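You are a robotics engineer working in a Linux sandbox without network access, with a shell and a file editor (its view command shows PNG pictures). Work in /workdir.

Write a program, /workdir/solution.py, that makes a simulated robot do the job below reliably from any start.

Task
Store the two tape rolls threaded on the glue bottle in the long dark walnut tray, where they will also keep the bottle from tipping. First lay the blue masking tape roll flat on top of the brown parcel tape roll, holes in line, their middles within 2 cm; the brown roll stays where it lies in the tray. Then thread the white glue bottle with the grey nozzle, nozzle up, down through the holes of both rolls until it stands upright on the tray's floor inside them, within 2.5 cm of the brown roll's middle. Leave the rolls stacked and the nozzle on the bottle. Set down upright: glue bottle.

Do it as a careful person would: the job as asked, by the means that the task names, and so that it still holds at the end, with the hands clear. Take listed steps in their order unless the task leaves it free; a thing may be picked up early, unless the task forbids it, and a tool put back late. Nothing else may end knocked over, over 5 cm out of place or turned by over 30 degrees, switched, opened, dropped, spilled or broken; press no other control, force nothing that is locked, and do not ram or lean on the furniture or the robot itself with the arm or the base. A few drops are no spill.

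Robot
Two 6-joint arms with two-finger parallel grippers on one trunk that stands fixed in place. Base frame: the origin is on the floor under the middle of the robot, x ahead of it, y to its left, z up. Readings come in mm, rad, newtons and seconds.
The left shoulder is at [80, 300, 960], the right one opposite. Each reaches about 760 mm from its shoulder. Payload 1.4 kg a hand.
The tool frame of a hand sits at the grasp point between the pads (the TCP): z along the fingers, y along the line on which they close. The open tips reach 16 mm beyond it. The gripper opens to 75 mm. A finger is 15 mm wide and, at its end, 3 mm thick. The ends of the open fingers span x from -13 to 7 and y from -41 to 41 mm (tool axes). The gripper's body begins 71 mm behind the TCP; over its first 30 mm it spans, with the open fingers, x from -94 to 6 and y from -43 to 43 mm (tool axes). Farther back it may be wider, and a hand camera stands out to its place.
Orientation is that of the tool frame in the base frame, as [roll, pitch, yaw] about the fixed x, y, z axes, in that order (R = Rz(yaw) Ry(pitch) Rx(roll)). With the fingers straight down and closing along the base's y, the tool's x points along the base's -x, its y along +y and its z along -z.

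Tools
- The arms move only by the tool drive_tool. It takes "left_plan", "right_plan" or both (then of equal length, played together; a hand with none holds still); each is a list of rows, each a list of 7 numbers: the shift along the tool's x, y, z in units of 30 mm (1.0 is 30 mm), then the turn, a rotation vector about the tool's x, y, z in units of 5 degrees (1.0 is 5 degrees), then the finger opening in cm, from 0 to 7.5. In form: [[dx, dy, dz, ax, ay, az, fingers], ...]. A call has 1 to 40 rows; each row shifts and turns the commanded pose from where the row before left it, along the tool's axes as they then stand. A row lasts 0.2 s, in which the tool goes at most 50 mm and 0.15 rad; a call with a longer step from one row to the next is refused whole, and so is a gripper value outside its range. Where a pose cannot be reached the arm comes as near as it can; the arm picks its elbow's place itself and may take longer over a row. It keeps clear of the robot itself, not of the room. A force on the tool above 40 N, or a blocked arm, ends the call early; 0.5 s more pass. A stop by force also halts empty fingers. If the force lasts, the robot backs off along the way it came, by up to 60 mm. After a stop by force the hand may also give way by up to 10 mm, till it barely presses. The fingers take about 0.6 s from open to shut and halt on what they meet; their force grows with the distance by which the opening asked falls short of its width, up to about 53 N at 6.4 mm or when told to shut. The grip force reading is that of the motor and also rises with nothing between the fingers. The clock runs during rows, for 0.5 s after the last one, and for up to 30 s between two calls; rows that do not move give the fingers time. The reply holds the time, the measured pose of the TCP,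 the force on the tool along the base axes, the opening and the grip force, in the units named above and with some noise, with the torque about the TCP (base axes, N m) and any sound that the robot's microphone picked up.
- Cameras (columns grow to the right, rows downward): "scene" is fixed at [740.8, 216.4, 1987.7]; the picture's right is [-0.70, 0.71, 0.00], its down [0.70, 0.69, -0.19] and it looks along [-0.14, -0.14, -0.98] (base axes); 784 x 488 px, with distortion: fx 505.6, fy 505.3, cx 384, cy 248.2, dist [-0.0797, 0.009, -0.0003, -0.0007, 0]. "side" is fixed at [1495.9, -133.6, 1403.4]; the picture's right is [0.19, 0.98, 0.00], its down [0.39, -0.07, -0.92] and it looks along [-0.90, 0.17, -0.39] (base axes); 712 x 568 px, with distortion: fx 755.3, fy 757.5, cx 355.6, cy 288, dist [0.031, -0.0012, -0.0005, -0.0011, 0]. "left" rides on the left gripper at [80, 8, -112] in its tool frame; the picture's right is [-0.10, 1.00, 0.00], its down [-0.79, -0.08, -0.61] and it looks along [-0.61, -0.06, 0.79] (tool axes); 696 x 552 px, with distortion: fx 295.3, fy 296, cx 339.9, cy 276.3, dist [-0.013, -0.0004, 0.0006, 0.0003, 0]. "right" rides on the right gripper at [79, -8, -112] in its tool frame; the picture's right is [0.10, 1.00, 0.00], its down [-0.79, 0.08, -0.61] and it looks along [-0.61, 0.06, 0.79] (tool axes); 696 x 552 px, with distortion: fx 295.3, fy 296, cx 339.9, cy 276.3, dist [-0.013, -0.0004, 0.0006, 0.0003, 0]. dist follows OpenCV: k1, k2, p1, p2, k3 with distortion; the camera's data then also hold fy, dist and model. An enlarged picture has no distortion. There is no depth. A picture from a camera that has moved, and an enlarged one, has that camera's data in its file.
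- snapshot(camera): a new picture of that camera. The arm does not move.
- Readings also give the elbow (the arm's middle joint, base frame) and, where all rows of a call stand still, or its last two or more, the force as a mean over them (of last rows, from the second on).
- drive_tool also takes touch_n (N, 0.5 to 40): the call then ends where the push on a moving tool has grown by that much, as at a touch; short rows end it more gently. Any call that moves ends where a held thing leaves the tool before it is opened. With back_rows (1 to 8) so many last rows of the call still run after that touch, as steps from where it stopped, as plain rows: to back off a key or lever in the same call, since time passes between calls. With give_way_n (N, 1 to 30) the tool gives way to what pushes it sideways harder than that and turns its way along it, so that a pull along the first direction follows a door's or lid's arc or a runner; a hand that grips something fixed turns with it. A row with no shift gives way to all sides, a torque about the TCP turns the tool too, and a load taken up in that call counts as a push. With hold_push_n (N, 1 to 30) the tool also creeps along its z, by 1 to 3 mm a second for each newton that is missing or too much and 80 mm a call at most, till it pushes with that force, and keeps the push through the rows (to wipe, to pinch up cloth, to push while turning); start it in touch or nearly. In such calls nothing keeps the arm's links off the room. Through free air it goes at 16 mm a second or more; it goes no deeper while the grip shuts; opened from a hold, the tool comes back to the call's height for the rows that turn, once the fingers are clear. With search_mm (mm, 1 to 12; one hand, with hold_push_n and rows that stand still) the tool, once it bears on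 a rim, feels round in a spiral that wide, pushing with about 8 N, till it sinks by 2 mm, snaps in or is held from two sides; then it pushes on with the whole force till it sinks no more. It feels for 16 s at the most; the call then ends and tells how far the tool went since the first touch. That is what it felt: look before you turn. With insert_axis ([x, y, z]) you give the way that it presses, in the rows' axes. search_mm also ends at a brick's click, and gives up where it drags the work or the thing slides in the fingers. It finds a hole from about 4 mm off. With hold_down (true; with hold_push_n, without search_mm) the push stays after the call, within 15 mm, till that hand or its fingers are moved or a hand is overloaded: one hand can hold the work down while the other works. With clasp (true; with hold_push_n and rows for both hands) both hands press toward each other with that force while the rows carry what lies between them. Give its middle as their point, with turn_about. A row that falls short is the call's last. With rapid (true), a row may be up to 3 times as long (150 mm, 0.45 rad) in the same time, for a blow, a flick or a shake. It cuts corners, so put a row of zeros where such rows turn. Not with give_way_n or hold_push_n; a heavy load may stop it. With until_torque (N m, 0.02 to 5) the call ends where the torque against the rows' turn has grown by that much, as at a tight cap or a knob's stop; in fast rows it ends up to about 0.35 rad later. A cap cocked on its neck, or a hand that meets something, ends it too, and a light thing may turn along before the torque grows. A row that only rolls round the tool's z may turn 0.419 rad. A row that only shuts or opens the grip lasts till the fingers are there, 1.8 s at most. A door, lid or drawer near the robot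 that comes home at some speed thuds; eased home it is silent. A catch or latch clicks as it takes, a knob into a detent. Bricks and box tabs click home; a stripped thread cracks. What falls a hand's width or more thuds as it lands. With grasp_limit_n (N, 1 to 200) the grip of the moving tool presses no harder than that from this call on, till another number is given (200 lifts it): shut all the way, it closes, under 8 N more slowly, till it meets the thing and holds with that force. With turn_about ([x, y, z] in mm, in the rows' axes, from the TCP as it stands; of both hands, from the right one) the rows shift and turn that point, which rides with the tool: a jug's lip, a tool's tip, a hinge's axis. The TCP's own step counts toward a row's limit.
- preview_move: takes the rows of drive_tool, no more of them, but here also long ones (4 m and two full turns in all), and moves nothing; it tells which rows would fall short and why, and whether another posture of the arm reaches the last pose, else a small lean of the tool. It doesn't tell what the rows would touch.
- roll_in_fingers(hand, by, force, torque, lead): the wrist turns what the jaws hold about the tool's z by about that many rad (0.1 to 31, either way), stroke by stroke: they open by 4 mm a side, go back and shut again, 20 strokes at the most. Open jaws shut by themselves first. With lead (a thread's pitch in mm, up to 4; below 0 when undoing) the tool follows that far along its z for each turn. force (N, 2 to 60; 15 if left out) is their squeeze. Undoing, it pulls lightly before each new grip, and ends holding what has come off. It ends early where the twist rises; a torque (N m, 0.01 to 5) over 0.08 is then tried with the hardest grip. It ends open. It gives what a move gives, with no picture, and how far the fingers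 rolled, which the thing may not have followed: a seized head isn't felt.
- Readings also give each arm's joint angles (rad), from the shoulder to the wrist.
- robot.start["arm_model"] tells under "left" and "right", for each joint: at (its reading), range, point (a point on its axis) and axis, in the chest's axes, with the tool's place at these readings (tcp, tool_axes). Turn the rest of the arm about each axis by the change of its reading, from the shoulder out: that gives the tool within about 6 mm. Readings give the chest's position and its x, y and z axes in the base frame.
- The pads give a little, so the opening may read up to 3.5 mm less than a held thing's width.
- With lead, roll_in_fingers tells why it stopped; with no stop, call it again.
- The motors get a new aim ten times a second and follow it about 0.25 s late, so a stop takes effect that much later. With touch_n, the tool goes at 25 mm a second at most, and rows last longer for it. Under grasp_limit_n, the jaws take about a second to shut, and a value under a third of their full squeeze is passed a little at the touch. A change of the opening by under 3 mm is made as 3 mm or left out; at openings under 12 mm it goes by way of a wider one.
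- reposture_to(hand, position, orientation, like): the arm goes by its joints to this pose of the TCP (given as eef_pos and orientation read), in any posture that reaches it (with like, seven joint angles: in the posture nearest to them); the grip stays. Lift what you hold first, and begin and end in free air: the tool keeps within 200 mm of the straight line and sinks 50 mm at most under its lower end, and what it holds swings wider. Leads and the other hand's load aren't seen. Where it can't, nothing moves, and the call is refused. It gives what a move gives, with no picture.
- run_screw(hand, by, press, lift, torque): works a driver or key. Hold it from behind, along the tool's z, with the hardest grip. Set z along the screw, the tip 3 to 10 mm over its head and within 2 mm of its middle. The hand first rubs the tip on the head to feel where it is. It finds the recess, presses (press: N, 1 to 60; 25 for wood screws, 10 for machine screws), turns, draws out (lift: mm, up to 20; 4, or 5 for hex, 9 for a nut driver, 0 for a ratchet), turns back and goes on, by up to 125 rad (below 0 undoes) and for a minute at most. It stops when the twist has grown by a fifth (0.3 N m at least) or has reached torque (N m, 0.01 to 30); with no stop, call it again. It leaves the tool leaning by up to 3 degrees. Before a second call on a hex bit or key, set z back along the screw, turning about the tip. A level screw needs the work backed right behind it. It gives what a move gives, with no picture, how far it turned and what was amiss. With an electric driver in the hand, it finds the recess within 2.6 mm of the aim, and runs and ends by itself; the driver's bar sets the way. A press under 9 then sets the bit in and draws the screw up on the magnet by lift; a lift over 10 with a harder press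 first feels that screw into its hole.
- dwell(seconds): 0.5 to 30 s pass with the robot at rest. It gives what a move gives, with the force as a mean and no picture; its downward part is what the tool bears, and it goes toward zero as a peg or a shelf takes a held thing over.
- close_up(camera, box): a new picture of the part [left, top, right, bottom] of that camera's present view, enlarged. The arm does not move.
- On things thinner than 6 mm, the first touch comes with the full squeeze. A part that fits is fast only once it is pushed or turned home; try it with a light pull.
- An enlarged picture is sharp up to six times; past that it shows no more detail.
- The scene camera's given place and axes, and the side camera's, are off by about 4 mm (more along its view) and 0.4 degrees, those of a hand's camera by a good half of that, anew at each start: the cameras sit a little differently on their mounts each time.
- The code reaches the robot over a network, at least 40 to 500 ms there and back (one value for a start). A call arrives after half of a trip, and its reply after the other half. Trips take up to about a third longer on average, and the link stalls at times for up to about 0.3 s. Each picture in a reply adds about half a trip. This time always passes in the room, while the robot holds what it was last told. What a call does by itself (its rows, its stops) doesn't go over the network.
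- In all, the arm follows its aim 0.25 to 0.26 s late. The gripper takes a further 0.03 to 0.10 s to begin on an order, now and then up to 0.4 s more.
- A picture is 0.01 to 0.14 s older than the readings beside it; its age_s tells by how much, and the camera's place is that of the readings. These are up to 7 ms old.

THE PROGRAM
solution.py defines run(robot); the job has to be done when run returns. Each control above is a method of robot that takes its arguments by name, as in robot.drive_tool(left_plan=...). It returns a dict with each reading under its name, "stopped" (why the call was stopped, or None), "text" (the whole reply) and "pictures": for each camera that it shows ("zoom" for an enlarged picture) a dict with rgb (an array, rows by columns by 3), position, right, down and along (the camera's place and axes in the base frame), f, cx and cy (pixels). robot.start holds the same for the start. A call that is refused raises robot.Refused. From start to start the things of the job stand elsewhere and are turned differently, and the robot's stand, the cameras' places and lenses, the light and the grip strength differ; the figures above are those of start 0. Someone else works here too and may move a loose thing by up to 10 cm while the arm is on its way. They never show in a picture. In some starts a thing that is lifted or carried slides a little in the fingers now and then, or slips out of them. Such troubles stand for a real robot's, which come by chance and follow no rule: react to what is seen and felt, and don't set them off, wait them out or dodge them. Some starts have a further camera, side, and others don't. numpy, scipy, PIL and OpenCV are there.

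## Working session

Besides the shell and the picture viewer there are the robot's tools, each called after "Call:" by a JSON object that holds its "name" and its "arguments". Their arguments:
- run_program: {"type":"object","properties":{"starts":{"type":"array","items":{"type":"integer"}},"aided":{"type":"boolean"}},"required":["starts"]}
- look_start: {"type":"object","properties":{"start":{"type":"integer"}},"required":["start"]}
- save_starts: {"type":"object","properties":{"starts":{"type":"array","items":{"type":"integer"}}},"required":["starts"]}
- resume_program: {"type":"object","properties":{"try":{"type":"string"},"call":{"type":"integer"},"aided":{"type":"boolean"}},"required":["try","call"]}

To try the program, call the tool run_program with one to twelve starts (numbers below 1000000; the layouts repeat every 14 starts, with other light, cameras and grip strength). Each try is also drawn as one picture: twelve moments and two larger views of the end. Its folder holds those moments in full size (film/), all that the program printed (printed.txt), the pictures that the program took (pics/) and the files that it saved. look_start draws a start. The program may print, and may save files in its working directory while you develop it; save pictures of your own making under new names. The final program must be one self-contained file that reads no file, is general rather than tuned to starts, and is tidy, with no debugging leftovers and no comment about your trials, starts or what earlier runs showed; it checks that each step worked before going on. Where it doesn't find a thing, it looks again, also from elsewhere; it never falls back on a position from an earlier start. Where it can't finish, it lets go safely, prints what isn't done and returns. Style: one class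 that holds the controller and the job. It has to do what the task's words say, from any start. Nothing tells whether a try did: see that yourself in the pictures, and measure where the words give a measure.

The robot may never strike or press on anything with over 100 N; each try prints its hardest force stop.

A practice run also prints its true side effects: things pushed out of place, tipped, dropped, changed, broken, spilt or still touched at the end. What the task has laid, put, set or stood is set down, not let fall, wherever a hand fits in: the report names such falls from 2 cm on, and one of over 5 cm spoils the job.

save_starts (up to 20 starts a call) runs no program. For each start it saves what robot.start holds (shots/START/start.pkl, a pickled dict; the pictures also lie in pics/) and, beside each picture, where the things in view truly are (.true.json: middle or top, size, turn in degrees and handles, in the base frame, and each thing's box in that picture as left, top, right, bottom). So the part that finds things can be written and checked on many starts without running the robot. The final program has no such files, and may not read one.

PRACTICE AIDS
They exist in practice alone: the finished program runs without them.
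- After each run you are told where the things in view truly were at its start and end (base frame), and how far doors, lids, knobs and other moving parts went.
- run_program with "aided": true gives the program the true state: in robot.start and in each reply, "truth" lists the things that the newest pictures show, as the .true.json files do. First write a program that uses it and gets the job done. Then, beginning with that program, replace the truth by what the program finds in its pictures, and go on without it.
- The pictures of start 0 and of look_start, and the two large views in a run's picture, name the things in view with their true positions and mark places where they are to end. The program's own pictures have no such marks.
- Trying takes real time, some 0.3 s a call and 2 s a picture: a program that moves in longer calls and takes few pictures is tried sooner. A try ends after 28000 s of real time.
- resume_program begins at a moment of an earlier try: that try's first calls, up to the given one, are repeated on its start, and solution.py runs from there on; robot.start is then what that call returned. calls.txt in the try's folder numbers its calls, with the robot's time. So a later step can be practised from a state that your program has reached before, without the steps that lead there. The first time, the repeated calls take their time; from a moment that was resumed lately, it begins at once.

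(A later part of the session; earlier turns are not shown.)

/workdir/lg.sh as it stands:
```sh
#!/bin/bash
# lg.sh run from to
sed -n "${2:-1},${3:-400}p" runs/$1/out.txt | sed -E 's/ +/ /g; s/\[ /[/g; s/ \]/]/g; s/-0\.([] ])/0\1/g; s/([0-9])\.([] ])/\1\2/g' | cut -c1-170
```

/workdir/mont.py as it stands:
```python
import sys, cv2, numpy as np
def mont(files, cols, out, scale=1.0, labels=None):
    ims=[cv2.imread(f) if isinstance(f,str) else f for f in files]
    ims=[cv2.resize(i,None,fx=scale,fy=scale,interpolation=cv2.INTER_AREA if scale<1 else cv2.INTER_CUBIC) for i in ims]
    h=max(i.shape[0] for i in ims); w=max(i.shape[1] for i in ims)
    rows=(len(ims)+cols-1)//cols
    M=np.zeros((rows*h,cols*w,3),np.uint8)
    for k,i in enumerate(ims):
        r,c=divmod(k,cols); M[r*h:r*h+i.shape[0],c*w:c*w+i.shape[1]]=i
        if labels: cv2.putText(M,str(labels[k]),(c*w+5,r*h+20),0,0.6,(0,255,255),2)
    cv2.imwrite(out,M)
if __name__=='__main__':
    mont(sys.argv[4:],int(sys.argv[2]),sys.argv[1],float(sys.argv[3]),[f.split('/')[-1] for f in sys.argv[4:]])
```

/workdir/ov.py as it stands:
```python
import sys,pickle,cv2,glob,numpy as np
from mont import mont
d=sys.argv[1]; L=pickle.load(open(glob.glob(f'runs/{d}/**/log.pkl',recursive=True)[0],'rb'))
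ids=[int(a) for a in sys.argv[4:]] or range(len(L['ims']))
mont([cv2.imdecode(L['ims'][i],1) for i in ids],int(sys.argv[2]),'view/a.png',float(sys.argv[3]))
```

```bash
        routes = [[self.over(target, heading, rise, limit)]]
        for extra in (0, 20, 45, 90):
            lifted = shifted(start, max(0, target[2, 3] + rise + extra - foot) * UP)
            routes.append([self.eased(hand, lifted, (0, 15, 35, 60), (0, 5, 10), self.shape),
                           self.over(target, heading, rise + extra, limit), *routes[0]])
        self.travel(hand, routes, corrections=1)

    def line_up(self):
        """Above the rolls: looks at the held thing, and at them, once more."""
        shape, seen = self.shape, self.check_grasp()
        pic = self.view("scene", middle_of(shape, self.place_of(shape)))
        if not self.learn(pic, shape, spread_of(1, 4, 1.5), (0, 0.5)) and not seen:
            raise RuntimeError(f"the {shape['name']} is not seen in the hand")
        if shape is BLUE and not self.learn(self.view(self.hand), BROWN, spread_of(1.5, 1, 0.5), (0, 0.3)):
            raise RuntimeError("the brown roll is not seen where it was")

    def set_down(self, target, heading):
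        """Lowers the held thing from above a target until it stands, and lets go."""
        hand, shape = self.hand, self.shape
        *stages, last = self.stages(target)
        for index, stage in enumerate(stages):
            tool = self.over(target, heading, *stage)
            off = self.move(hand, [tool], pace=10, corrections=(1, 3, 1, 1)[index])
            if index == 1 and self.see_grasp():
                tool = self.over(target, heading, *stage)
                if np.linalg.norm(difference(tool, self.tool(hand))[:3]) > 2.5:
                    off = self.move(hand, [tool], pace=10, corrections=2)
            if off[2] > 9:
                raise RuntimeError(f"the {shape['name']} caught on something on its way down")
            self.trail.append(tool)
        self.move(hand, [self.over(target, heading, *last)], pace=5, press=0.8)
        if abs(self.clearance(shape)) > 15:
            raise RuntimeError(f"the {shape['name']} did not come to rest on its level")
        self.release()

    def release(self):
        hand, shape, frame = self.hand, self.shape, self.place_of(self.shape)
        self.where[shape["name"]], self.grasp = pose([*frame[:2, 3], self.level_under(shape, frame)]), None
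        if self.gap(hand) > 3:
            self.move(hand, [self.tool(hand)])
        self.fingers(hand, shape["release"])

    def deliver(self):
        """Puts the held thing in its place."""
        shape, target = self.shape, self.goal_of(self.shape)

        def way_in():
            heading = self.heading_for(target)
            if heading is None:
                raise RuntimeError(f"the {shape['name']} needs another grasp to be put in its place")
            return heading

        heading = way_in()
        if shape is BOTTLE and apart(target, self.place_of(shape)) > 65:
            self.carry(target, heading, 65)
            self.check_grasp()
        if self.has_moved(BROWN if shape is BLUE else BLUE):
            raise RuntimeError("the rolls are no longer where they were")
        self.carry(target, heading)
        self.line_up()
        self.set_down(target, way_in())

    def set_aside(self):
        """Sets the held thing down at a place on the bench where it has stood before."""
        shape = self.shape
        for spot in self.spots.get(shape["name"], ()):
            rim = placed(spot, ring(shape["radius"], 10))
            free = all(distance_to(other, frame, rim).min() > 5 for other, frame in self.things() if other is not shape)
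            heading = self.heading_for(spot) if free else None
            if heading is not None:
                self.carry(spot, heading)
                return self.set_down(spot, heading)
        raise RuntimeError(f"there is no place to set the {shape['name']} aside")

    def retrace(self):
        trail, self.trail = self.trail[::-1], []
        if trail:
            self.move(self.hand, trail, pace=15)

    def empty_hand(self, may_carry):
        """Parts with the held thing: aside if it hangs in the air, else on what is under it."""
        hand, shape, height = self.hand, self.shape, self.clearance(self.shape)
        self.see_grasp()
        if height > 45 and (self.grip < 3 or self.clearance(shape) < 15):
            self.fallen = shape
        if self.grip > 3 and self.clearance(shape) > 15 and may_carry:
            self.retrace()
            self.regain(hand)
            return self.set_aside()
        if self.grip > 3 and self.clearance(shape) > 4:
            self.move(hand, [shifted(self.tool(hand), -self.clearance(shape) * UP)], pace=5, press=0.8)
        self.release()

    def withdraw(self):
        """Empties the working hand and parks it. Returns whether that could be done."""
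        for attempt in range(5):
            hand = self.hand
            if hand is None:
                break
            try:
                if self.grasp is not None:
                    self.empty_hand(attempt < 2)
                self.retrace()
                tool = self.tool(hand)
                if self.shape is BOTTLE and apart(tool, self.place_of(BOTTLE)) < 100 or hand in self.adrift:
                    back = shifted(tool, 25 * UP - (90 if self.shape is BOTTLE else 20) * unit(tool[:3, 2] * [1, 1, 0]))
                    self.move(hand, [self.eased(hand, back, [0], (0, -10, 10), None)])
                self.regain(hand)
                self.park(hand)
                self.hand = self.shape = None
            except self.troubles as trouble:
                print(f"While backing out: {trouble}.")
        return self.hand is None

    def survey(self):
        """Brings the places of the things up to date, and with them what is done."""
        if "tray" not in self.where or "brown roll" not in self.where:
            self.find(BROWN)
            self.find_tray()
        self.find(BLUE)
        self.find(BOTTLE)
        if apart(self.place_of(BLUE), self.place_of(BROWN)) > 25 and self.has_moved(BROWN):
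            self.find(BROWN)
            self.find_tray()
        brown, blue, bottle = (self.place_of(shape) for shape in (BROWN, BLUE, BOTTLE))
        self.threaded = apart(bottle, brown) < 20 and lean_of(bottle) < 8 and self.clearance(BOTTLE) < 25
        self.stacked = apart(blue, brown) < (17 if self.threaded else 8) and lean_of(blue) < 8

    def run(self):
        for rounds_left in range(ROUNDS, -1, -1):
            try:
                self.survey()
                fallen, self.fallen = self.fallen, None
                if self.stacked and self.threaded and not fallen or not rounds_left:
                    break
                self.pick(fallen or (BOTTLE if self.stacked or self.threaded else BLUE))
                if self.stacked or self.shape is BLUE:
                    self.deliver()
            except self.troubles as trouble:
                print(f"Backing out: {trouble}.")
            except LookupError as lack:
                print(f"Giving up: {lack}.")
                break
            if not self.withdraw():
                print(f"Giving up: the {self.hand} hand is not clear.")
                break
        print(f"{'Done' if self.stacked else 'Not done'}: laying the blue roll on the brown one.")
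        print(f"{'Done' if self.stacked and self.threaded else 'Not done'}: standing the glue bottle inside both rolls.")


def run(robot):
    TapeStorer(robot).run()
EOF
python3 - <<'EOF'
s=open('/workdir/devtail.py').read()
s=s.replace('''    def learn(s, hand, pic, shape, sign, noise=None):
        ok = super().learn(hand, pic, shape, sign, noise)
''','''    def learn(s, *a, **k):
        ok = super().learn(*a, **k); hand = s.hand
''')
s=s.replace("'set_aside', 'give_up')","'set_aside', 'empty_hand', 'retrace', 'has_moved')")
s=s.replace('''def _wrap(name):''','''    def see_grasp(s):
        ok = super().see_grasp(); t = np.linalg.inv(s.grasp); f = s.place_of(s.shape); T = s.truth.get(_NAMES[s.shape['name']])
        c = placed(f, {"blue roll": 12.5, "glue bottle": 74}[s.shape['name']] * UP)
        print(f"  grasp {ok} gap {s.grip} tilt {np.degrees(np.arccos(-t[2,2])):.0f} r {np.hypot(*t[:2,3]):.0f} h {t[2,3]:.0f} clear {s.clearance(s.shape):.0f}", f"vs truth {c - np.array(T['centre'])} lean {lean_of(f):.0f}/{T['tilt']}" if T else ''); return ok
    def heading_for(s, target):
        h = super().heading_for(target); print('  heading', h, target[:3, 3]); return h
def _wrap(name):''')
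open('/workdir/devtail.py','w').write(s)
s=open('/workdir/p1.py').read()
s=s.replace("class R: pass","class R: Refused=KeyError").replace("c=j.place_costs(hand,shape,[g],j.goal_of(shape),hs)[0]","c=j.place_costs(hand,shape,[g],hs)[0]")
open('/workdir/p1.py','w').write(s)
EOF
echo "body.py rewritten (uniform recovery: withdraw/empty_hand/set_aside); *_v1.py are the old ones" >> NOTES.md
python3 mk.py dev && python3 p1.py 0 1 2 3 4 5 6 7 8 9 10 11 12 13
```

```text
0 left tilt 44 tcp [  0. -47.  20.] h 0 strain 0.00 crowd 0.14 | place h -45 cost 0.35 strain 0.15 crowd 0.18 1.5s
0 left tilt 68 tcp [ -0.   0. 106.] h -4 strain 0.01 crowd 0.34 | place h -63 cost 0.13 strain 0.01 crowd 0.10 3.5s
1 left tilt 48 tcp [  0. -47.  20.] h -8 strain 0.00 crowd 0.22 | place h -45 cost 0.68 strain 0.19 crowd 0.44 1.5s
1 right tilt 72 tcp [  0.   0. 106.] h 24 strain 0.00 crowd 0.07 | place h 62 cost 0.27 strain 0.05 crowd 0.18 2.6s
2 left tilt 48 tcp [  0. -47.  20.] h -20 strain 0.00 crowd 0.24 | place h -45 cost 0.66 strain 0.19 crowd 0.42 1.2s
2 right tilt 72 tcp [  0.   0. 106.] h 56 strain 0.00 crowd 0.14 | place h 62 cost 0.27 strain 0.05 crowd 0.19 3.0s
3 left tilt 48 tcp [  0. -47.  20.] h -8 strain 0.00 crowd 0.22 | place h -45 cost 0.70 strain 0.19 crowd 0.46 1.6s
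3 right tilt 72 tcp [  0.   0. 106.] h 24 strain 0.00 crowd 0.03 | place h 62 cost 0.31 strain 0.05 crowd 0.22 2.1s
4 left tilt 44 tcp [  0. -47.  20.] h -12 strain 0.00 crowd 0.15 | place h -45 cost 0.35 strain 0.15 crowd 0.19 1.4s
4 left tilt 68 tcp [ -0.   0. 106.] h -4 strain 0.01 crowd 0.19 | place h -63 cost 0.13 strain 0.01 crowd 0.10 4.0s
5 left tilt 48 tcp [  0. -47.  20.] h -20 strain 0.00 crowd 0.23 | place h -45 cost 0.69 strain 0.19 crowd 0.45 1.6s
5 right tilt 72 tcp [  0.   0. 106.] h 24 strain 0.00 crowd 0.02 | place h 62 cost 0.31 strain 0.05 crowd 0.22 2.1s
6 left tilt 48 tcp [  0. -47.  20.] h -12 strain 0.00 crowd 0.21 | place h -45 cost 0.66 strain 0.19 crowd 0.42 1.4s
6 right tilt 72 tcp [  0.   0. 106.] h 24 strain 0.00 crowd 0.03 | place h 62 cost 0.30 strain 0.05 crowd 0.22 1.8s
7 left tilt 48 tcp [  0. -47.  20.] h -20 strain 0.00 crowd 0.25 | place h -45 cost 0.67 strain 0.19 crowd 0.43 1.4s
7 right tilt 80 tcp [ -0.   0. 106.] h 4 strain 0.21 crowd 0.10 | place h 69 cost 0.34 strain 0.02 crowd 0.29 0.3s
8 left tilt 48 tcp [  0. -47.  20.] h 0 strain 0.00 crowd 0.21 | place h -45 cost 0.66 strain 0.19 crowd 0.43 1.2s
8 right tilt 72 tcp [  0.   0. 106.] h 24 strain 0.00 crowd 0.02 | place h 62 cost 0.28 strain 0.04 crowd 0.20 3.7s
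9 left tilt 48 tcp [  0. -47.  20.] h -4 strain 0.00 crowd 0.22 | place h -45 cost 0.69 strain 0.20 crowd 0.45 1.3s
9 right tilt 72 tcp [  0.   0. 106.] h 24 strain 0.00 crowd 0.04 | place h 62 cost 0.31 strain 0.05 crowd 0.22 3.2s
10 left tilt 46 tcp [ -0. -47.  20.] h -32 strain 0.00 crowd 0.22 | place h -52 cost 0.33 strain 0.07 crowd 0.24 1.2s
10 left tilt 76 tcp [  0.   0. 106.] h -8 strain 0.04 crowd 0.19 | place h -70 cost 0.12 strain 0.01 crowd 0.11 2.7s
11 left tilt 48 tcp [  0. -47.  20.] h -8 strain 0.00 crowd 0.22 | place h -45 cost 0.70 strain 0.19 crowd 0.46 1.3s
11 right tilt 72 tcp [  0.   0. 106.] h 20 strain 0.00 crowd 0.02 | place h 62 cost 0.31 strain 0.05 crowd 0.22 1.8s
12 left tilt 46 tcp [ -0. -47.  20.] h -12 strain 0.00 crowd 0.17 | place h -51 cost 0.32 strain 0.06 crowd 0.24 1.2s
12 left tilt 68 tcp [ -0.   0. 106.] h -60 strain 0.01 crowd 0.35 | place h -63 cost 0.14 strain 0.01 crowd 0.10 3.2s
13 left tilt 48 tcp [  0. -47.  20.] h -4 strain 0.00 crowd 0.21 | place h -45 cost 0.65 strain 0.20 crowd 0.41 1.4s
13 right tilt 72 tcp [  0.   0. 106.] h 48 strain 0.00 crowd 0.10 | place h 62 cost 0.31 strain 0.05 crowd 0.22 2.1s
```

Call:
{"name": "run_program", "arguments": {"starts": [0,1,2,3,4,7], "aided": true}}

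```text
start 0: the program ran to its end; ended at 150 s after 128 calls; force stops 0; side effects: none; picture: runs/012_start0/film.png
truly, at the start (base frame, mm): masking tape middle [540.0, 316.0, 872.0], turned 53.0 degrees; parcel tape roll middle [658.0, 82.0, 890.0], turned 0.0 degrees; glue bottle middle [623.0, -67.0, 934.0], turned 106.0 degrees; walnut tray middle [758.0, 82.0, 909.0], turned 0.0 degrees; thin lath middle [564.0, -372.0, 866.0], turned 5.0 degrees; fibreboard offcut middle [561.0, -250.0, 884.0], turned 66.0 degrees; short plank middle [602.0, -188.0, 871.0], turned 0.0 degrees; spruce slat middle [602.0, -420.0, 865.0], turned 13.0 degrees; stained rail middle [652.0, -328.0, 871.0], turned 0.0 degrees; inner runner rail middle [645.0, -370.0, 892.0], slid to 0.0 (shut 0.0, open 140.0); drawer runner middle [646.0, -370.0, 891.0], turned -21.0 degrees; tapered strip middle [608.0, -480.0, 869.0], turned 6.0 degrees; glue nozzle cap middle [623.0, -67.0, 1016.0], turned 106.0 degrees; clipped box side middle [763.0, -528.0, 902.0], turned -3.0 degrees
truly, at the end (base frame, mm): masking tape middle [658.0, 82.0, 926.0], turned 6.0 degrees; parcel tape roll middle [658.0, 82.0, 890.0], turned 0.0 degrees; glue bottle middle [661.0, 82.0, 940.0], turned 132.0 degrees; walnut tray middle [758.0, 82.0, 908.0], turned 0.0 degrees; thin lath middle [564.0, -372.0, 866.0], turned 5.0 degrees; fibreboard offcut middle [561.0, -250.0, 884.0], turned 66.0 degrees; short plank middle [602.0, -188.0, 871.0], turned 0.0 degrees; spruce slat middle [602.0, -420.0, 865.0], turned 13.0 degrees; stained rail middle [652.0, -328.0, 871.0], turned 0.0 degrees; inner runner rail middle [645.0, -370.0, 892.0], slid to 0.0 (shut 0.0, open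 140.0); drawer runner middle [646.0, -370.0, 891.0], turned -21.0 degrees; tapered strip middle [608.0, -480.0, 869.0], turned 6.0 degrees; squat block middle [735.0, -400.0, 873.0], turned 90.0 degrees; glue nozzle cap middle [661.0, 82.0, 1022.0], turned 132.0 degrees; pine block middle [810.0, -423.0, 883.0], turned 0.0 degrees; clipped box side middle [763.0, -528.0, 902.0], turned -3.0 degrees
truly, parts that move: inner runner rail slides from 0 (shut) to 140 (open) mm: 0 at the start, 0 to 0 on the way, 0 at the end
Done: laying the blue roll on the brown one.
Done: standing the glue bottle inside both rolls. cpu 37

start 1: the program ran to its end; ended at 122 s after 94 calls; force stops 0; side effects: none; picture: runs/012_start1/film.png
truly, at the start (base frame, mm): masking tape middle [556.0, 258.0, 872.0], turned 83.0 degrees; parcel tape roll middle [658.0, 32.0, 890.0], turned 0.0 degrees; glue bottle middle [642.0, -124.0, 934.0], turned 17.0 degrees; walnut tray middle [758.0, 32.0, 909.0], turned 0.0 degrees; fibreboard offcut middle [561.0, -300.0, 884.0], turned 66.0 degrees; thin lath middle [564.0, -422.0, 866.0], turned 5.0 degrees; short plank middle [602.0, -238.0, 871.0], turned 0.0 degrees; spruce slat middle [602.0, -470.0, 865.0], turned 13.0 degrees; stained rail middle [652.0, -378.0, 871.0], turned 0.0 degrees; inner runner rail middle [645.0, -420.0, 892.0], slid to 0.0 (shut 0.0, open 140.0); drawer runner middle [646.0, -420.0, 891.0], turned -21.0 degrees; glue nozzle cap middle [642.0, -124.0, 1016.0], turned 17.0 degrees; tapered strip middle [608.0, -530.0, 869.0], turned 6.0 degrees; squat block middle [735.0, -450.0, 873.0], turned 90.0 degrees; pine block middle [810.0, -473.0, 883.0], turned 0.0 degrees
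truly, at the end (base frame, mm): masking tape middle [658.0, 32.0, 926.0], turned 29.0 degrees; parcel tape roll middle [658.0, 31.0, 890.0], turned 0.0 degrees; glue bottle middle [661.0, 30.0, 940.0], turned 52.0 degrees; walnut tray middle [758.0, 32.0, 908.0], turned 0.0 degrees; fibreboard offcut middle [561.0, -300.0, 884.0], turned 66.0 degrees; thin lath middle [564.0, -422.0, 866.0], turned 5.0 degrees; short plank middle [602.0, -238.0, 871.0], turned 0.0 degrees; spruce slat middle [602.0, -470.0, 865.0], turned 13.0 degrees; stained rail middle [652.0, -378.0, 871.0], turned 0.0 degrees; inner runner rail middle [645.0, -420.0, 892.0], slid to 0.0 (shut 0.0, open 140.0); drawer runner middle [646.0, -420.0, 891.0], turned -21.0 degrees; tapered strip middle [608.0, -530.0, 869.0], turned 6.0 degrees; glue nozzle cap middle [661.0, 30.0, 1022.0], turned 52.0 degrees
truly, parts that move: inner runner rail slides from 0 (shut) to 140 (open) mm: 0 at the start, 0 to 0 on the way, 0 at the end
Backing out: the left arm cannot reach there.
Done: laying the blue roll on the brown one.
Done: standing the glue bottle inside both rolls. cpu 33

start 2: the program ran to its end; ended at 145 s after 87 calls; force stops 0; side effects: none; picture: runs/012_start2/film.png
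truly, at the start (base frame, mm): masking tape middle [605.0, 236.0, 872.0], turned 158.0 degrees; parcel tape roll middle [658.0, 32.0, 890.0], turned 0.0 degrees; glue bottle middle [619.0, -113.0, 934.0], turned -167.0 degrees; walnut tray middle [758.0, 32.0, 909.0], turned 0.0 degrees; fibreboard offcut middle [561.0, -300.0, 884.0], turned 66.0 degrees; thin lath middle [564.0, -422.0, 866.0], turned 5.0 degrees; short plank middle [602.0, -238.0, 871.0], turned 0.0 degrees; spruce slat middle [602.0, -470.0, 865.0], turned 13.0 degrees; stained rail middle [652.0, -378.0, 871.0], turned 0.0 degrees; inner runner rail middle [645.0, -420.0, 892.0], slid to 0.0 (shut 0.0, open 140.0); drawer runner middle [646.0, -420.0, 891.0], turned -21.0 degrees; glue nozzle cap middle [619.0, -113.0, 1016.0], turned -167.0 degrees; tapered strip middle [608.0, -530.0, 869.0], turned 6.0 degrees; squat block middle [735.0, -450.0, 873.0], turned 90.0 degrees; pine block middle [810.0, -473.0, 883.0], turned 0.0 degrees
truly, at the end (base frame, mm): masking tape middle [658.0, 34.0, 926.0], turned 132.0 degrees; parcel tape roll middle [658.0, 32.0, 890.0], turned 0.0 degrees; glue bottle middle [658.0, 34.0, 940.0], turned -166.0 degrees; walnut tray middle [758.0, 32.0, 908.0], turned 0.0 degrees; fibreboard offcut middle [561.0, -300.0, 884.0], turned 66.0 degrees; thin lath middle [564.0, -422.0, 866.0], turned 5.0 degrees; short plank middle [602.0, -238.0, 871.0], turned 0.0 degrees; spruce slat middle [602.0, -470.0, 865.0], turned 13.0 degrees; stained rail middle [652.0, -378.0, 871.0], turned 0.0 degrees; inner runner rail middle [645.0, -420.0, 892.0], slid to 0.0 (shut 0.0, open 140.0); drawer runner middle [646.0, -420.0, 891.0], turned -21.0 degrees; tapered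 strip middle [608.0, -530.0, 869.0], turned 6.0 degrees; glue nozzle cap middle [658.0, 34.0, 1022.0], turned -166.0 degrees
truly, parts that move: inner runner rail slides from 0 (shut) to 140 (open) mm: 0 at the start, 0 to 0 on the way, 0 at the end
Done: laying the blue roll on the brown one.
Done: standing the glue bottle inside both rolls. cpu 33

start 3: the program ran to its end; ended at 131 s after 93 calls; force stops 0; side effects: none; picture: runs/012_start3/film.png
truly, at the start (base frame, mm): masking tape middle [536.0, 264.0, 872.0], turned -53.0 degrees; parcel tape roll middle [658.0, 32.0, 890.0], turned 0.0 degrees; glue bottle middle [678.0, -131.0, 934.0], turned -98.0 degrees; walnut tray middle [758.0, 32.0, 909.0], turned 0.0 degrees; fibreboard offcut middle [561.0, -300.0, 884.0], turned 66.0 degrees; thin lath middle [564.0, -422.0, 866.0], turned 5.0 degrees; short plank middle [602.0, -238.0, 871.0], turned 0.0 degrees; spruce slat middle [602.0, -470.0, 865.0], turned 13.0 degrees; stained rail middle [652.0, -378.0, 871.0], turned 0.0 degrees; inner runner rail middle [645.0, -420.0, 892.0], slid to 0.0 (shut 0.0, open 140.0); drawer runner middle [646.0, -420.0, 891.0], turned -21.0 degrees; tapered strip middle [608.0, -530.0, 869.0], turned 6.0 degrees; glue nozzle cap middle [678.0, -131.0, 1016.0], turned -98.0 degrees; squat block middle [735.0, -450.0, 873.0], turned 90.0 degrees; pine block middle [810.0, -473.0, 883.0], turned 0.0 degrees
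truly, at the end (base frame, mm): masking tape middle [659.0, 33.0, 926.0], turned -118.0 degrees; parcel tape roll middle [658.0, 32.0, 890.0], turned 0.0 degrees; glue bottle middle [658.0, 33.0, 940.0], turned -60.0 degrees; walnut tray middle [758.0, 32.0, 908.0], turned 0.0 degrees; fibreboard offcut middle [561.0, -300.0, 884.0], turned 66.0 degrees; thin lath middle [564.0, -422.0, 866.0], turned 5.0 degrees; short plank middle [602.0, -238.0, 871.0], turned 0.0 degrees; spruce slat middle [602.0, -470.0, 865.0], turned 13.0 degrees; stained rail middle [652.0, -378.0, 871.0], turned 0.0 degrees; inner runner rail middle [645.0, -420.0, 892.0], slid to 0.0 (shut 0.0, open 140.0); drawer runner middle [646.0, -420.0, 891.0], turned -21.0 degrees; tapered strip middle [608.0, -530.0, 869.0], turned 6.0 degrees; glue nozzle cap middle [658.0, 33.0, 1022.0], turned -60.0 degrees
truly, parts that move: inner runner rail slides from 0 (shut) to 140 (open) mm: 0 at the start, 0 to 0 on the way, 0 at the end
Done: laying the blue roll on the brown one.
Done: standing the glue bottle inside both rolls. cpu 33

start 4: the program ran to its end; ended at 195 s after 162 calls; force stops 0; side effects: none; picture: runs/012_start4/film.png
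truly, at the start (base frame, mm): masking tape middle [578.0, 301.0, 872.0], turned -107.0 degrees; parcel tape roll middle [658.0, 82.0, 890.0], turned 0.0 degrees; glue bottle middle [616.0, -72.0, 934.0], turned -136.0 degrees; walnut tray middle [758.0, 82.0, 909.0], turned 0.0 degrees; thin lath middle [564.0, -372.0, 866.0], turned 5.0 degrees; fibreboard offcut middle [561.0, -250.0, 884.0], turned 66.0 degrees; short plank middle [602.0, -188.0, 871.0], turned 0.0 degrees; spruce slat middle [602.0, -420.0, 865.0], turned 13.0 degrees; stained rail middle [652.0, -328.0, 871.0], turned 0.0 degrees; inner runner rail middle [645.0, -370.0, 892.0], slid to 0.0 (shut 0.0, open 140.0); drawer runner middle [646.0, -370.0, 891.0], turned -21.0 degrees; tapered strip middle [608.0, -480.0, 869.0], turned 6.0 degrees; glue nozzle cap middle [616.0, -72.0, 1016.0], turned -136.0 degrees; clipped box side middle [763.0, -528.0, 902.0], turned -3.0 degrees
truly, at the end (base frame, mm): masking tape middle [657.0, 82.0, 926.0], turned -95.0 degrees; parcel tape roll middle [658.0, 82.0, 890.0], turned 0.0 degrees; glue bottle middle [657.0, 82.0, 940.0], turned -122.0 degrees; walnut tray middle [758.0, 82.0, 908.0], turned 0.0 degrees; thin lath middle [564.0, -372.0, 866.0], turned 5.0 degrees; fibreboard offcut middle [561.0, -250.0, 884.0], turned 66.0 degrees; short plank middle [602.0, -188.0, 871.0], turned 0.0 degrees; spruce slat middle [602.0, -420.0, 865.0], turned 13.0 degrees; stained rail middle [652.0, -328.0, 871.0], turned 0.0 degrees; inner runner rail middle [645.0, -370.0, 892.0], slid to 0.0 (shut 0.0, open 140.0); drawer runner middle [646.0, -370.0, 891.0], turned -21.0 degrees; tapered strip middle [608.0, -480.0, 869.0], turned 6.0 degrees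; squat block middle [735.0, -400.0, 873.0], turned 90.0 degrees; glue nozzle cap middle [657.0, 82.0, 1022.0], turned -122.0 degrees; pine block middle [810.0, -423.0, 883.0], turned 0.0 degrees; clipped box side middle [763.0, -528.0, 902.0], turned -3.0 degrees
truly, parts that move: inner runner rail slides from 0 (shut) to 140 (open) mm: 0 at the start, 0 to 0 on the way, 0 at the end
Backing out: the blue roll is no longer where it was.
  !! 39 drive_tool stopped in row 6 (left hand): the held thing left the tool; the commanded pose is now the measured one []
Backing out: the left arm was stopped (stopped in row 6 (left hand): the held thing left the tool; the commanded pose is now the measured one).
  !! 107 drive_tool stopped in row 6 (left hand): the held thing left the tool; the commanded pose is now the measured one []
Backing out: the left arm was stopped (stopped in row 6 (left hand): the held thing left the tool; the commanded pose is now the measured one).
Done: laying the blue roll on the brown one.
Done: standing the glue bottle inside both rolls. cpu 55

start 7: the program ran to its end; ended at 125 s after 96 calls; force stops 0; side effects: none; picture: runs/012_start7/film.png
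truly, at the start (base frame, mm): masking tape middle [548.0, 234.0, 872.0], turned 3.0 degrees; parcel tape roll middle [658.0, 32.0, 890.0], turned 0.0 degrees; glue bottle middle [805.0, -238.0, 934.0], turned -79.0 degrees; walnut tray middle [758.0, 32.0, 909.0], turned 0.0 degrees; fibreboard offcut middle [561.0, -300.0, 884.0], turned 66.0 degrees; thin lath middle [564.0, -422.0, 866.0], turned 5.0 degrees; short plank middle [602.0, -238.0, 871.0], turned 0.0 degrees; stained rail middle [652.0, -378.0, 871.0], turned 0.0 degrees; spruce slat middle [602.0, -470.0, 865.0], turned 13.0 degrees; inner runner rail middle [645.0, -420.0, 892.0], slid to 0.0 (shut 0.0, open 140.0); drawer runner middle [646.0, -420.0, 891.0], turned -21.0 degrees; tapered strip middle [608.0, -530.0, 869.0], turned 6.0 degrees; squat block middle [735.0, -450.0, 873.0], turned 90.0 degrees; glue nozzle cap middle [805.0, -238.0, 1016.0], turned -79.0 degrees; pine block middle [810.0, -473.0, 883.0], turned 0.0 degrees
truly, at the end (base frame, mm): masking tape middle [658.0, 33.0, 926.0], turned -45.0 degrees; parcel tape roll middle [658.0, 32.0, 890.0], turned 0.0 degrees; glue bottle middle [658.0, 31.0, 940.0], turned -12.0 degrees; walnut tray middle [758.0, 32.0, 908.0], turned 0.0 degrees; fibreboard offcut middle [561.0, -300.0, 884.0], turned 66.0 degrees; thin lath middle [564.0, -422.0, 866.0], turned 5.0 degrees; short plank middle [602.0, -238.0, 871.0], turned 0.0 degrees; spruce slat middle [602.0, -470.0, 865.0], turned 13.0 degrees; stained rail middle [652.0, -378.0, 871.0], turned 0.0 degrees; inner runner rail middle [645.0, -420.0, 892.0], slid to 0.0 (shut 0.0, open 140.0); drawer runner middle [646.0, -420.0, 891.0], turned -21.0 degrees; tapered strip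 middle [608.0, -530.0, 869.0], turned 6.0 degrees; glue nozzle cap middle [658.0, 31.0, 1022.0], turned -12.0 degrees
truly, parts that move: inner runner rail slides from 0 (shut) to 140 (open) mm: 0 at the start, 0 to 0 on the way, 0 at the end
Done: laying the blue roll on the brown one.
Done: standing the glue bottle inside both rolls. cpu 29
```

```bash
cd /workdir && cp sol.py good_v2.py && ./lg.sh 012_start1 | grep -v "^ fit" | head -90
```

```text
survey c0 t0 []
find c0 t0 ['brown roll']
find_tray c2 t0 []
find c4 t0 ['blue roll']
find c6 t0 ['glue bottle']
has_moved c8 t0 ['brown roll']
pick c9 t0 ['blue roll']
 plan left tilt 48 tcp [0 -47 20] heading -8.0
 c10 t14 move left [533.6 209.6 970] h-8 tilt48 calls 1 off [-1.6 -0.1 0.4] rot [-0.1 0.1 0] F [7.5 -1.6 1.8] gap 44.0
has_moved c10 t14 ['blue roll']
 learn True hand error [4.3 -3.1 1.1] [0 0 -0.4]
 plan left tilt 48 tcp [0 -47 20] heading -8.0
 c14 t17 move left [533.5 209.6 970] h-8 tilt48 calls 1 off [0.3 -0.1 2.4] rot [-0.1 0.1 0.1] F [5 -1.7 0.6] gap 44.0
 learn True hand error [4.1 -5.6 1.3] [-0.2 0 -0.3]
 c18 t21 move left [555.3 206.6 916] h-8 tilt48 calls 3 off [2.2 0 1.7] rot [-0.3 -0.8 -0.1] F [5.1 -2.2 -0.3] gap 44.0
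 learn True hand error [4.3 -5.9 0.7] [-0.1 0.1 -0.2]
 c20 t23 move left [555.3 206.6 880] h-8 tilt48 calls 1 off [-1.3 0 0.2] rot [0 -0.2 -0.1] F [0.6 -0.2 2.8] gap 44.0
 learn True hand error [5 -5.5 1.4] [-0.1 -0.1 0]
 c22 fingers 0 -> 19.5 force 57.3
 grasp False gap 19.5 tilt 48 r 47 h 20 clear -0 vs truth [5.9 -3.9 -0.5] lean 0/0
 c24 t28 move left [553.9 206.8 914.7] h-8 tilt48 calls 1 off [-1.2 0.4 2.1] rot [-0.1 -0.1 0.1] F [-2.5 0.3 -4.7] gap 19.5
 grasp True gap 19.5 tilt 52 r 47 h 22 clear 28 vs truth [7.9 -4.4 -3.9] lean 5/0
deliver c25 t28 []
 heading -66.0 [663.7 27.6 914]
has_moved c25 t28 ['brown roll']
carry c26 t28 []
 c29 t36 move left [618.4 15.2 972.5] h-68 tilt57 calls 2 off [1.2 0 2.7] rot [-0.1 -0.3 -0.1] F [-15.3 4.7 -4.8] gap 15.2
line_up c29 t36 []
 grasp True gap 15.2 tilt 33 r 46 h 34 clear 11 vs truth [5 -7.6 3.3] lean 25/24
 learn True hand error [5 -2.8 -1.2] [0.6 0.5 0.9]
 learn True hand error [4.6 -2.7 -1.2] [0.6 0.4 0.7]
 heading -42.0 [663.7 27.6 914]
set_down c32 t36 []
 c34 t40 move left [619.2 6.7 994.2] h-43 tilt53 calls 2 off [-0.9 1.6 -2.8] rot [0.2 0.3 0] F [-12.5 5.7 -4.8] gap 15.2
 c36 t42 move left [621.5 4.6 968.5] h-43 tilt47 calls 2 off [0.8 0.3 -0.7] rot [-0.2 -0.2 0.1] F [-3.2 0.4 -1.4] gap 15.2
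 grasp True gap 15.2 tilt 32 r 46 h 34 clear 8 vs truth [4.8 -2.3 1] lean 15/15
 move failed left [627 -0.6 943.1] at [622.3 4.9 967.8]
Backing out: the left arm cannot reach there.
withdraw c37 t42 []
empty_hand c37 t42 []
 grasp True gap 15.2 tilt 32 r 46 h 34 clear 8 vs truth [4.9 -2.3 1] lean 15/15
 c39 t44 move left [622.3 4.9 959.4] h-43 tilt47 calls 1 off [-3.1 1.7 -0.9] rot [0.5 0.9 -0.1] F [-10.1 3.9 -3.2] gap 15.2
release c39 t44 []
 c40 t45 move left [619.2 6.6 958.5] h-43 tilt46 calls 1 off [0 0 0.4] rot [0 0 0] F [-0.1 -0.3 -0.1] gap 15.2
 c41 fingers 38.0 -> 38.2 force 0.0
retrace c41 t47 []
 c42 t48 move left [619.2 6.7 994.2] h-43 tilt53 calls 1 off [1.4 0.6 2] rot [0 -0.3 -0.2] F [6.7 -3.5 1] gap 38.2
regain c42 t48 []
park c42 t48 []
 c43 t53 move left [340 299.8 950] h-0 tilt15 calls 1 off [-2.9 0.8 -0.2] rot [0 -0.1 0] F [-0.9 -0.8 -0.7] gap 38.2
survey c43 t53 []
find c43 t53 ['blue roll']
find c44 t53 ['glue bottle']
pick c45 t53 ['glue bottle']
 plan right tilt 72 tcp [0 0 106] heading 24.0
 c46 t61 move right [501.4 -192.2 1026] h24 tilt72 calls 1 off [-1.7 -0.5 2.3] rot [0 0 -0.1] F [5.3 0.3 0.7] gap 68.0
has_moved c46 t61 ['glue bottle']
 learn True hand error [1.9 -0.4 9.3] [0.6 -1.6 -0.1]
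 plan right tilt 72 tcp [0 0 106] heading 24.0
 c50 t65 move right [501.4 -192.2 1026] h24 tilt72 calls 1 off [0.5 -1.3 -1.8] rot [-0.2 0.1 0.1] F [0.4 -0.9 2.2] gap 68.0
 learn True hand error [1.8 -0.5 10.1] [0.7 -1.7 -0.1]
 c54 t68 move right [583.7 -155.6 1001] h24 tilt72 calls 3 off [-0.7 -1.3 -0.6] rot [0.2 0.2 -0.2] F [3.2 0.2 2.5] gap 68.0
 learn True hand error [0.8 0.7 9.4] [0.8 -1.7 -0.4]
 c58 t72 move right [647.6 -127.1 986] h24 tilt72 calls 3 off [0.3 0.8 -1.4] rot [-0.1 0 -0.2] F [1.4 -0.1 -1.6] gap 68.0
 learn True hand error [-0.1 1.4 8.6] [1 -1.8 -0.7]
 c60 t74 move right [647.6 -127.1 966] h24 tilt72 calls 1 off [0.1 0.1 -1.2] rot [0.2 0.2 0.1] F [-0.2 1.2 2.1] gap 68.0
 learn True hand error [-1.1 3 9.3] [1.1 -1.9 -0.5]
 c62 fingers 0 -> 53.2 force 57.3
 grasp True gap 53.2 tilt 72 r 4 h 105 clear -0 vs truth [6.4 -3 0.2] lean 1/0
 c64 t80 move right [646.6 -125.3 1000.5] h25 tilt72 calls 1 off [1.6 0.4 4.1] rot [0.1 -0.7 -0.1] F [6 2.3 -3.8] gap 53.2
 grasp True gap 53.2 tilt 72 r 3 h 105 clear 39 vs truth [5.8 -1.9 2.3] lean 1/1
deliver c65 t80 []
 heading 60.0 [663.8 27.9 866]
carry c65 t80 []
 c68 t88 move right [628.8 -27.3 1080.2] h60 tilt72 calls 2 off [-0.6 -0.4 -0.4] rot [-0.1 0 -0.1] F [4.3 0.9 1.1] gap 53.2
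 grasp True gap 53.2 tilt 72 r 3 h 105 clear 109 vs truth [6.3 0.8 1.6] lean 0/0
has_moved c69 t88 ['blue roll']
carry c70 t88 []
 c73 t93 move right [652.5 15.1 1083.1] h60 tilt81 calls 2 off [0.3 -0.7 3.1] rot [0.1 -0.3 0] F [-3.2 -0.3 -2.2] gap 53.2
line_up c73 t93 []
 grasp True gap 53.2 tilt 72 r 3 h 105 clear 112 vs truth [7.4 0 2.4] lean 9/9
 learn True hand error [-3.6 2 5.9] [0.8 -1.1 -0.3]
 heading 60.0 [663.8 27.9 866]
set_down c75 t93 []
 c77 t97 move right [652.7 15.2 1083.2] h60 tilt81 calls 2 off [0.7 -1 1.6] rot [0.1 -0.4 0.2] F [-5.4 -1.7 -3.6] gap 53.2
 c81 t101 move right [655.4 20 1057.5] h60 tilt78 calls 4 off [0.6 0.5 -2.4] rot [0.1 0 0.2] F [6.8 1.8 -1.5] gap 53.2
 grasp True gap 53.2 tilt 72 r 3 h 105 clear 82 vs truth [5.4 -1.3 1.2] lean 6/6
 c84 t105 move right [658.8 25.6 1017.1] h60 tilt75 calls 2 off [-1.1 -0.9 5.1] rot [0.3 -0.4 0] F [-0.9 -1.4 0.1] gap 53.2
 c86 t108 move right [661.1 29.5 985] h60 tilt72 calls 2 off [1.2 -1.1 4] rot [0.4 -0.6 -0.2] F [1 0 -0.6] gap 53.2
 c87 t111 move right [661.1 29.5 966] h60 tilt72 calls 1 off [0.6 1.8 3.6] rot [0.8 -0.7 0.2] F [0.4 -0.3 2.6] gap 53.2
```

```bash
cd /workdir && ./lg.sh 012_start0 | grep -n -E "^find|^survey|^park|scene" | cut -c1-150 | head -90
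```

```text
1:survey c0 t0 []
2:find c0 t0 ['brown roll']
3: fit000 scene brown roll score 0.91 tw [0.7 1.7 0] [0 0 0] at [663.2 84.2 866] vs truth [5.2 2.2 0] tilt 0.0/0
4:find_tray c2 t0 []
5: fit001 scene tray score 0.82 tw [-0.7 0.6 0] [0 0 -0.2] at [763.5 83.8 860] 
6: fit002 scene tray score 0.83 tw [-0.3 0.2 0.6] [0.2 -0.1 0] at [763.2 84 860.6] 
7: fit003 scene tray score 0.66 tw [-0.3 0.5 0.5] [-0.2 -0.1 0] at [763.2 84.3 860.5] 
8:find c4 t0 ['blue roll']
9: fit004 scene blue roll score 0.87 tw [-1.8 -0.4 0] [0 0 0] at [545.7 319.6 860] vs truth [5.7 3.6 0.5] tilt 0.0/0
10:find c6 t0 ['glue bottle']
11: fit005 scene glue bottle score 0.73 tw [-0.1 -0.4 0] [0 0 0] at [627.4 -65.4 860] vs truth [4.4 1.6 0] tilt 0.0/0
12: fit006 scene glue bottle score 0.72 tw [-0.4 -1.3 -1.8] [-0.2 0.1 0] at [628.7 -62.3 873.2] vs truth [5.8 5 13.2] tilt 0.3/0
14: fit007 scene brown roll score 0.91 tw [-0.1 0.1 0] [0 0 0] at [663.1 84.2 866] vs truth [5.1 2.2 0] tilt 0.0/0
19: fit008 scene blue roll score 0.87 tw [0 0 0] [0 0 0] at [545.6 319.6 860] vs truth [5.6 3.6 0.5] tilt 0.0/0
43: fit017 scene brown roll score 0.91 tw [-0.1 0.1 0] [0 0 0] at [663.1 84.3 866] vs truth [5.1 2.3 0] tilt 0.0/0
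50: fit020 scene blue roll score 0.91 tw [-3.6 -2.7 2.7] [0.2 0.1 -1.1] at [668.7 70.5 944.7] vs truth [5.3 2.9 4.5] tilt 19.3/19
68:park c40 t43 []
70:survey c41 t47 []
71:find c41 t47 ['blue roll']
72: fit023 scene blue roll score 0.93 tw [-3.8 5.1 0] [0 0 0] at [656.9 90 914] vs truth [4.9 2 0.5] tilt 0.0/0
73:find c42 t47 ['glue bottle']
74: fit024 scene glue bottle score 0.72 tw [-0.1 0 0] [0 0 0] at [627.3 -65.4 860] vs truth [4.3 1.6 0] tilt 0.0/0
75: fit025 scene glue bottle score 0.72 tw [-0.4 -1 -1.6] [-0.3 0.1 0] at [628.6 -62.4 873.4] vs truth [5.7 5.1 13.4] tilt 0.4/0
80: fit026 scene blue roll score 0.92 tw [0.1 -0.1 0] [0 0 0] at [657 89.8 914] vs truth [5 1.8 0.5] tilt 0.0/0
96: fit033 scene blue roll score 0.88 tw [-0.7 0.2 0] [0 0 0] at [656.7 90 913.8] vs truth [5.7 2 0.3] tilt 0.1/0
111: fit041 scene brown roll score 0.84 tw [0.1 0.5 0] [0 0 0] at [663.2 84.7 866] vs truth [5.2 2.7 0] tilt 0.0/0
117: fit043 scene blue roll score 0.89 tw [0 0.8 2.6] [-0.6 -0.2 0] at [660.4 86.3 945.1] vs truth [5.4 2.4 1.6] tilt 0.6/0
135:park c79 t82 []
137:survey c80 t86 []
138:find c80 t86 ['blue roll']
139: fit046 scene blue roll score 0.93 tw [-0.2 -0.8 0] [0 0 0] at [662.9 83.7 914] vs truth [4.9 1.7 0.5] tilt 0.0/0
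140:find c81 t86 ['glue bottle']
141: fit047 scene glue bottle score 0.73 tw [0 0 0] [0 0 0] at [627.3 -65.4 860] vs truth [4.3 1.6 0] tilt 0.0/0
142: fit048 scene glue bottle score 0.72 tw [-0.4 -1.2 -2.1] [-0.3 0.1 0] at [628.5 -62.6 872.9] vs truth [5.7 4.9 12.9] tilt 0.4/0
147: fit049 scene glue bottle score 0.73 tw [0 0 0] [0 0 0] at [627.3 -65.4 860] vs truth [4.3 1.6 0] tilt 0.0/0
199: fit081 scene blue roll score 0.92 tw [0 0.1 0] [0 0 0] at [663 83.8 914] vs truth [5 1.8 0.5] tilt 0.0/0
212: fit090 scene glue bottle score 0.71 tw [-0.5 -1.8 1.2] [-0.1 -0.6 -0.1] at [662.7 82.1 981.6] vs truth [5.5 2.1 1.1] tilt 6.8/7
239:park c125 t146 []
241:survey c126 t149 []
242:find c126 t149 ['blue roll']
243: fit099 scene blue roll score 0.94 tw [0 0.1 0] [0 0 0] at [662.9 83.8 914] vs truth [4.9 1.8 0.5] tilt 0.0/0
244:find c127 t149 ['glue bottle']
245: fit100 scene glue bottle score 0.81 tw [1.1 1.2 0] [0 0 0] at [665.8 84.2 866] vs truth [4.8 2.2 0] tilt 0.0/0
```

```bash
cd /workdir && ./lg.sh 012_start0 28 72; ./lg.sh 012_start1 | sed -n 28,52p; python3 ov.py 012_start0 3 0.6 18 19 20 21 22 23
```

```text
 c18 t19 move left [545.5 272.6 916] h-0 tilt44 calls 3 off [0 -1.3 -0.3] rot [0.1 0 -0.1] F [2.6 0.3 -1.4] gap 44.1
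 fit013 left blue roll score 0.93 tw [-0.1 1.5 0.3] [0.1 0 -1.3] at [545.4 321.1 860.3] vs truth [5.4 5.1 0.8] tilt 0.1/0
 learn True hand error [10 3.7 -5.5] [1.8 1.6 0.7]
 c20 t22 move left [545.5 272.6 880] h0 tilt44 calls 1 off [-0.1 0.9 -1] rot [0.1 0.1 -0.3] F [-0.5 0.2 1.7] gap 44.1
 fit014 left blue roll score 0.88 tw [-0.9 0.8 -1.1] [0 0.2 0.1] at [544.6 320.4 858.9] vs truth [4.6 4.4 -0.6] tilt 0.2/0
 learn True hand error [10.6 2.9 -4.5] [1.8 1.4 0.6]
 c22 fingers 0 -> 19.0 force 53.0
 fit015 left blue roll score 0.86 tw [-1.3 -0.6 0.2] [0.3 0.1 0.6] at [544.2 319 860.2] vs truth [5.2 3.9 -0.3] tilt 0.3/0
 grasp True gap 19.0 tilt 44 r 46 h 20 clear -0 vs truth [5.2 3.9 -0.3] lean 0/0
 c24 t25 move left [546.1 273 915.1] h-0 tilt44 calls 1 off [0.9 -0.5 0.1] rot [0 -0.3 -0.1] F [-1.6 -0.3 -3.6] gap 19.0
 fit016 left blue roll score 0.84 tw [0.3 0.2 0.1] [0 -0.1 -0.1] at [545.5 318.7 895.3] vs truth [6.5 3.6 0.8] tilt 0.4/0
 grasp True gap 19.0 tilt 44 r 46 h 20 clear 35 vs truth [6.5 3.6 0.8] lean 0/0
deliver c25 t25 []
 heading -52.0 [663.2 84.2 914]
has_moved c25 t25 ['brown roll']
 fit017 scene brown roll score 0.91 tw [-0.1 0.1 0] [0 0 0] at [663.1 84.3 866] vs truth [5.1 2.3 0] tilt 0.0/0
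carry c26 t25 []
 c29 t32 move left [627 55.6 971] h-52 tilt49 calls 2 off [0.9 0.1 0] rot [0.1 -0.2 0] F [-4 2 -4.7] gap 15.0
line_up c29 t32 []
 fit018 left blue roll score 0.46 tw [3.7 -5.1 4.1] [5.7 3.5 -4.2] at [667.9 79.2 955.1] vs truth [6.9 7.9 15.6] tilt 1.8/19
 fit019 left blue roll score 0.87 tw [0.8 -1.9 -9.2] [13.1 8.5 -4.4] at [672.3 73.2 942] vs truth [8.8 5.6 1.8] tilt 19.5/19
 grasp True gap 15.0 tilt 30 r 46 h 31 clear 9 vs truth [8.8 5.6 1.8] lean 20/19
 fit020 scene blue roll score 0.91 tw [-3.6 -2.7 2.7] [0.2 0.1 -1.1] at [668.7 70.5 944.7] vs truth [5.3 2.9 4.5] tilt 19.3/19
 learn True hand error [10 1.2 -4.9] [1.6 0.6 -0.5]
 fit021 left brown roll score 0.74 tw [-0.1 -0.3 2.4] [-0.2 -0.2 -0.1] at [663 83.9 868.4] vs truth [5 2 2.4] tilt 0.3/0
 learn True hand error [10.2 1.2 -7] [1.8 0.8 -0.4]
 heading -42.0 [663.2 84.2 914]
set_down c32 t32 []
 c33 t34 move left [621.6 59.8 993.2] h-43 tilt50 calls 1 off [-0.2 -0.4 -0.6] rot [0 -0.2 -0.4] F [9.6 -2.1 0.8] gap 15.0
 c35 t37 move left [623.8 57.8 967] h-43 tilt44 calls 2 off [0.3 -0.1 1.3] rot [-0.2 -0.2 0.1] F [2.5 -0.1 -0.1] gap 15.0
 fit022 left blue roll score 0.85 tw [0.2 0.1 0] [0.1 0 0] at [663.6 84.2 939] vs truth [4.3 1.3 0.1] tilt 14.2/14
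 grasp True gap 15.0 tilt 30 r 46 h 31 clear 11 vs truth [4.3 1.3 0.1] lean 14/14
 c37 t39 move left [624.5 56.9 950.5] h-43 tilt42 calls 1 off [-2.4 0.5 3.1] rot [0.4 0.2 0] F [-2.3 0.9 1.5] gap 15.0
release c37 t39 []
 c38 t40 move left [622.1 57.5 953.7] h-43 tilt41 calls 1 off [-0.3 1.9 0.4] rot [0.1 0.2 0.3] F [7.6 -3 4.4] gap 15.0
 c39 fingers 38.0 -> 38.0 force 0.2
withdraw c39 t41 []
retrace c39 t41 []
 c40 t43 move left [621.6 59.8 993.2] h-43 tilt50 calls 1 off [0.2 -0.4 0.2] rot [0.2 -0.2 0.2] F [7.4 -2.2 1.8] gap 38.0
regain c40 t43 []
park c40 t43 []
 c41 t47 move left [340 299.9 950] h-0 tilt15 calls 1 off [-3.2 -1.4 -0.7] rot [-0.1 0.2 -0.1] F [4.1 -1.4 1.4] gap 38.0
survey c41 t47 []
find c41 t47 ['blue roll']
 fit023 scene blue roll score 0.93 tw [-3.8 5.1 0] [0 0 0] at [656.9 90 914] vs truth [4.9 2 0.5] tilt 0.0/0
 c18 t21 move left [555.3 206.6 916] h-8 tilt48 calls 3 off [2.2 0 1.7] rot [-0.3 -0.8 -0.1] F [5.1 -2.2 -0.3] gap 44.0
 fit013 left blue roll score 0.91 tw [-0.1 0.1 0.6] [-0.1 -0.1 -0.1] at [561.8 253.2 860.6] vs truth [5.8 -4.8 1.1] tilt 0.2/0
 learn True hand error [4.3 -5.9 0.7] [-0.1 0.1 -0.2]
 c20 t23 move left [555.3 206.6 880] h-8 tilt48 calls 1 off [-1.3 0 0.2] rot [0 -0.2 -0.1] F [0.6 -0.2 2.8] gap 44.0
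 fit014 left blue roll score 0.81 tw [-0.5 -0.4 -0.8] [0 0.2 -0.2] at [561.3 252.7 859.2] vs truth [5.4 -5.3 -0.3] tilt 0.2/0
 learn True hand error [5 -5.5 1.4] [-0.1 -0.1 0]
 c22 fingers 0 -> 19.5 force 57.3
 fit015 left blue roll score 0.79 tw [-0.3 -1.7 0] [0 0.2 0] at [561.5 251.5 860] vs truth [5.5 -5.5 -0.5] tilt 0.2/0
 fit016 left blue roll score 0.76 tw [-11.5 0.1 -1.1] [5 30.2 -0.4] at [561.5 251.7 859.7] vs truth [5.6 -5.5 -0.8] tilt 0.8/0
 fit017 left blue roll score 0.79 tw [-6.3 -0.9 1.9] [2.1 15 -0.6] at [561.4 251.4 860.1] vs truth [5.4 -5.6 -0.4] tilt 0.2/0
 fit018 left blue roll score 0.79 tw [-0.4 -1.7 3.1] [0 0.1 -0.1] at [561.5 251.4 860.1] vs truth [5.5 -5.6 -0.4] tilt 0.1/0
 fit019 left blue roll score 0.80 tw [5.5 -2.5 2.7] [-2 -14.7 0.7] at [561.4 251.4 860.1] vs truth [5.4 -5.6 -0.4] tilt 0.2/0
 fit020 left blue roll score 0.43 tw [9 -3 -8.4] [-5.8 -19.4 -2.2] at [559.4 251.8 850.9] vs truth [5.6 -5.1 -9.8] tilt 10.3/0
 grasp False gap 19.5 tilt 48 r 47 h 20 clear -0 vs truth [5.9 -3.9 -0.5] lean 0/0
 c24 t28 move left [553.9 206.8 914.7] h-8 tilt48 calls 1 off [-1.2 0.4 2.1] rot [-0.1 -0.1 0.1] F [-2.5 0.3 -4.7] gap 19.5
 fit021 left blue roll score 0.78 tw [-0.1 -1.8 0] [0 0.2 -0.2] at [560.6 251.7 897.1] vs truth [6.6 -5.2 0.6] tilt 0.1/0
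 fit022 left blue roll score 0.63 tw [-10.5 -0.7 -5.3] [5.4 34.2 -2.7] at [561.3 251.3 892.6] vs truth [8.3 -5.8 -4] tilt 4.5/0
 fit023 left blue roll score 0.79 tw [-5.8 -0.9 1.8] [2.3 15 -1.1] at [560.7 251.8 897.1] vs truth [6.7 -5.2 0.6] tilt 0.1/0
 fit024 left blue roll score 0.78 tw [-0.1 -1.8 3] [0 0.2 -0.4] at [560.6 251.7 897.1] vs truth [6.6 -5.3 0.6] tilt 0.1/0
 fit025 left blue roll score 0.79 tw [5.9 -2.6 2.6] [-2 -14.7 0.2] at [560.7 251.7 897.1] vs truth [6.7 -5.2 0.6] tilt 0.1/0
 fit026 left blue roll score 0.65 tw [11.9 -2.9 -3.7] [-6.5 -25.4 -2.2] at [561 252.2 892.7] vs truth [7.9 -4.4 -3.9] tilt 4.5/0
 grasp True gap 19.5 tilt 52 r 47 h 22 clear 28 vs truth [7.9 -4.4 -3.9] lean 5/0
deliver c25 t28 []
 heading -66.0 [663.7 27.6 914]
has_moved c25 t28 ['brown roll']
```

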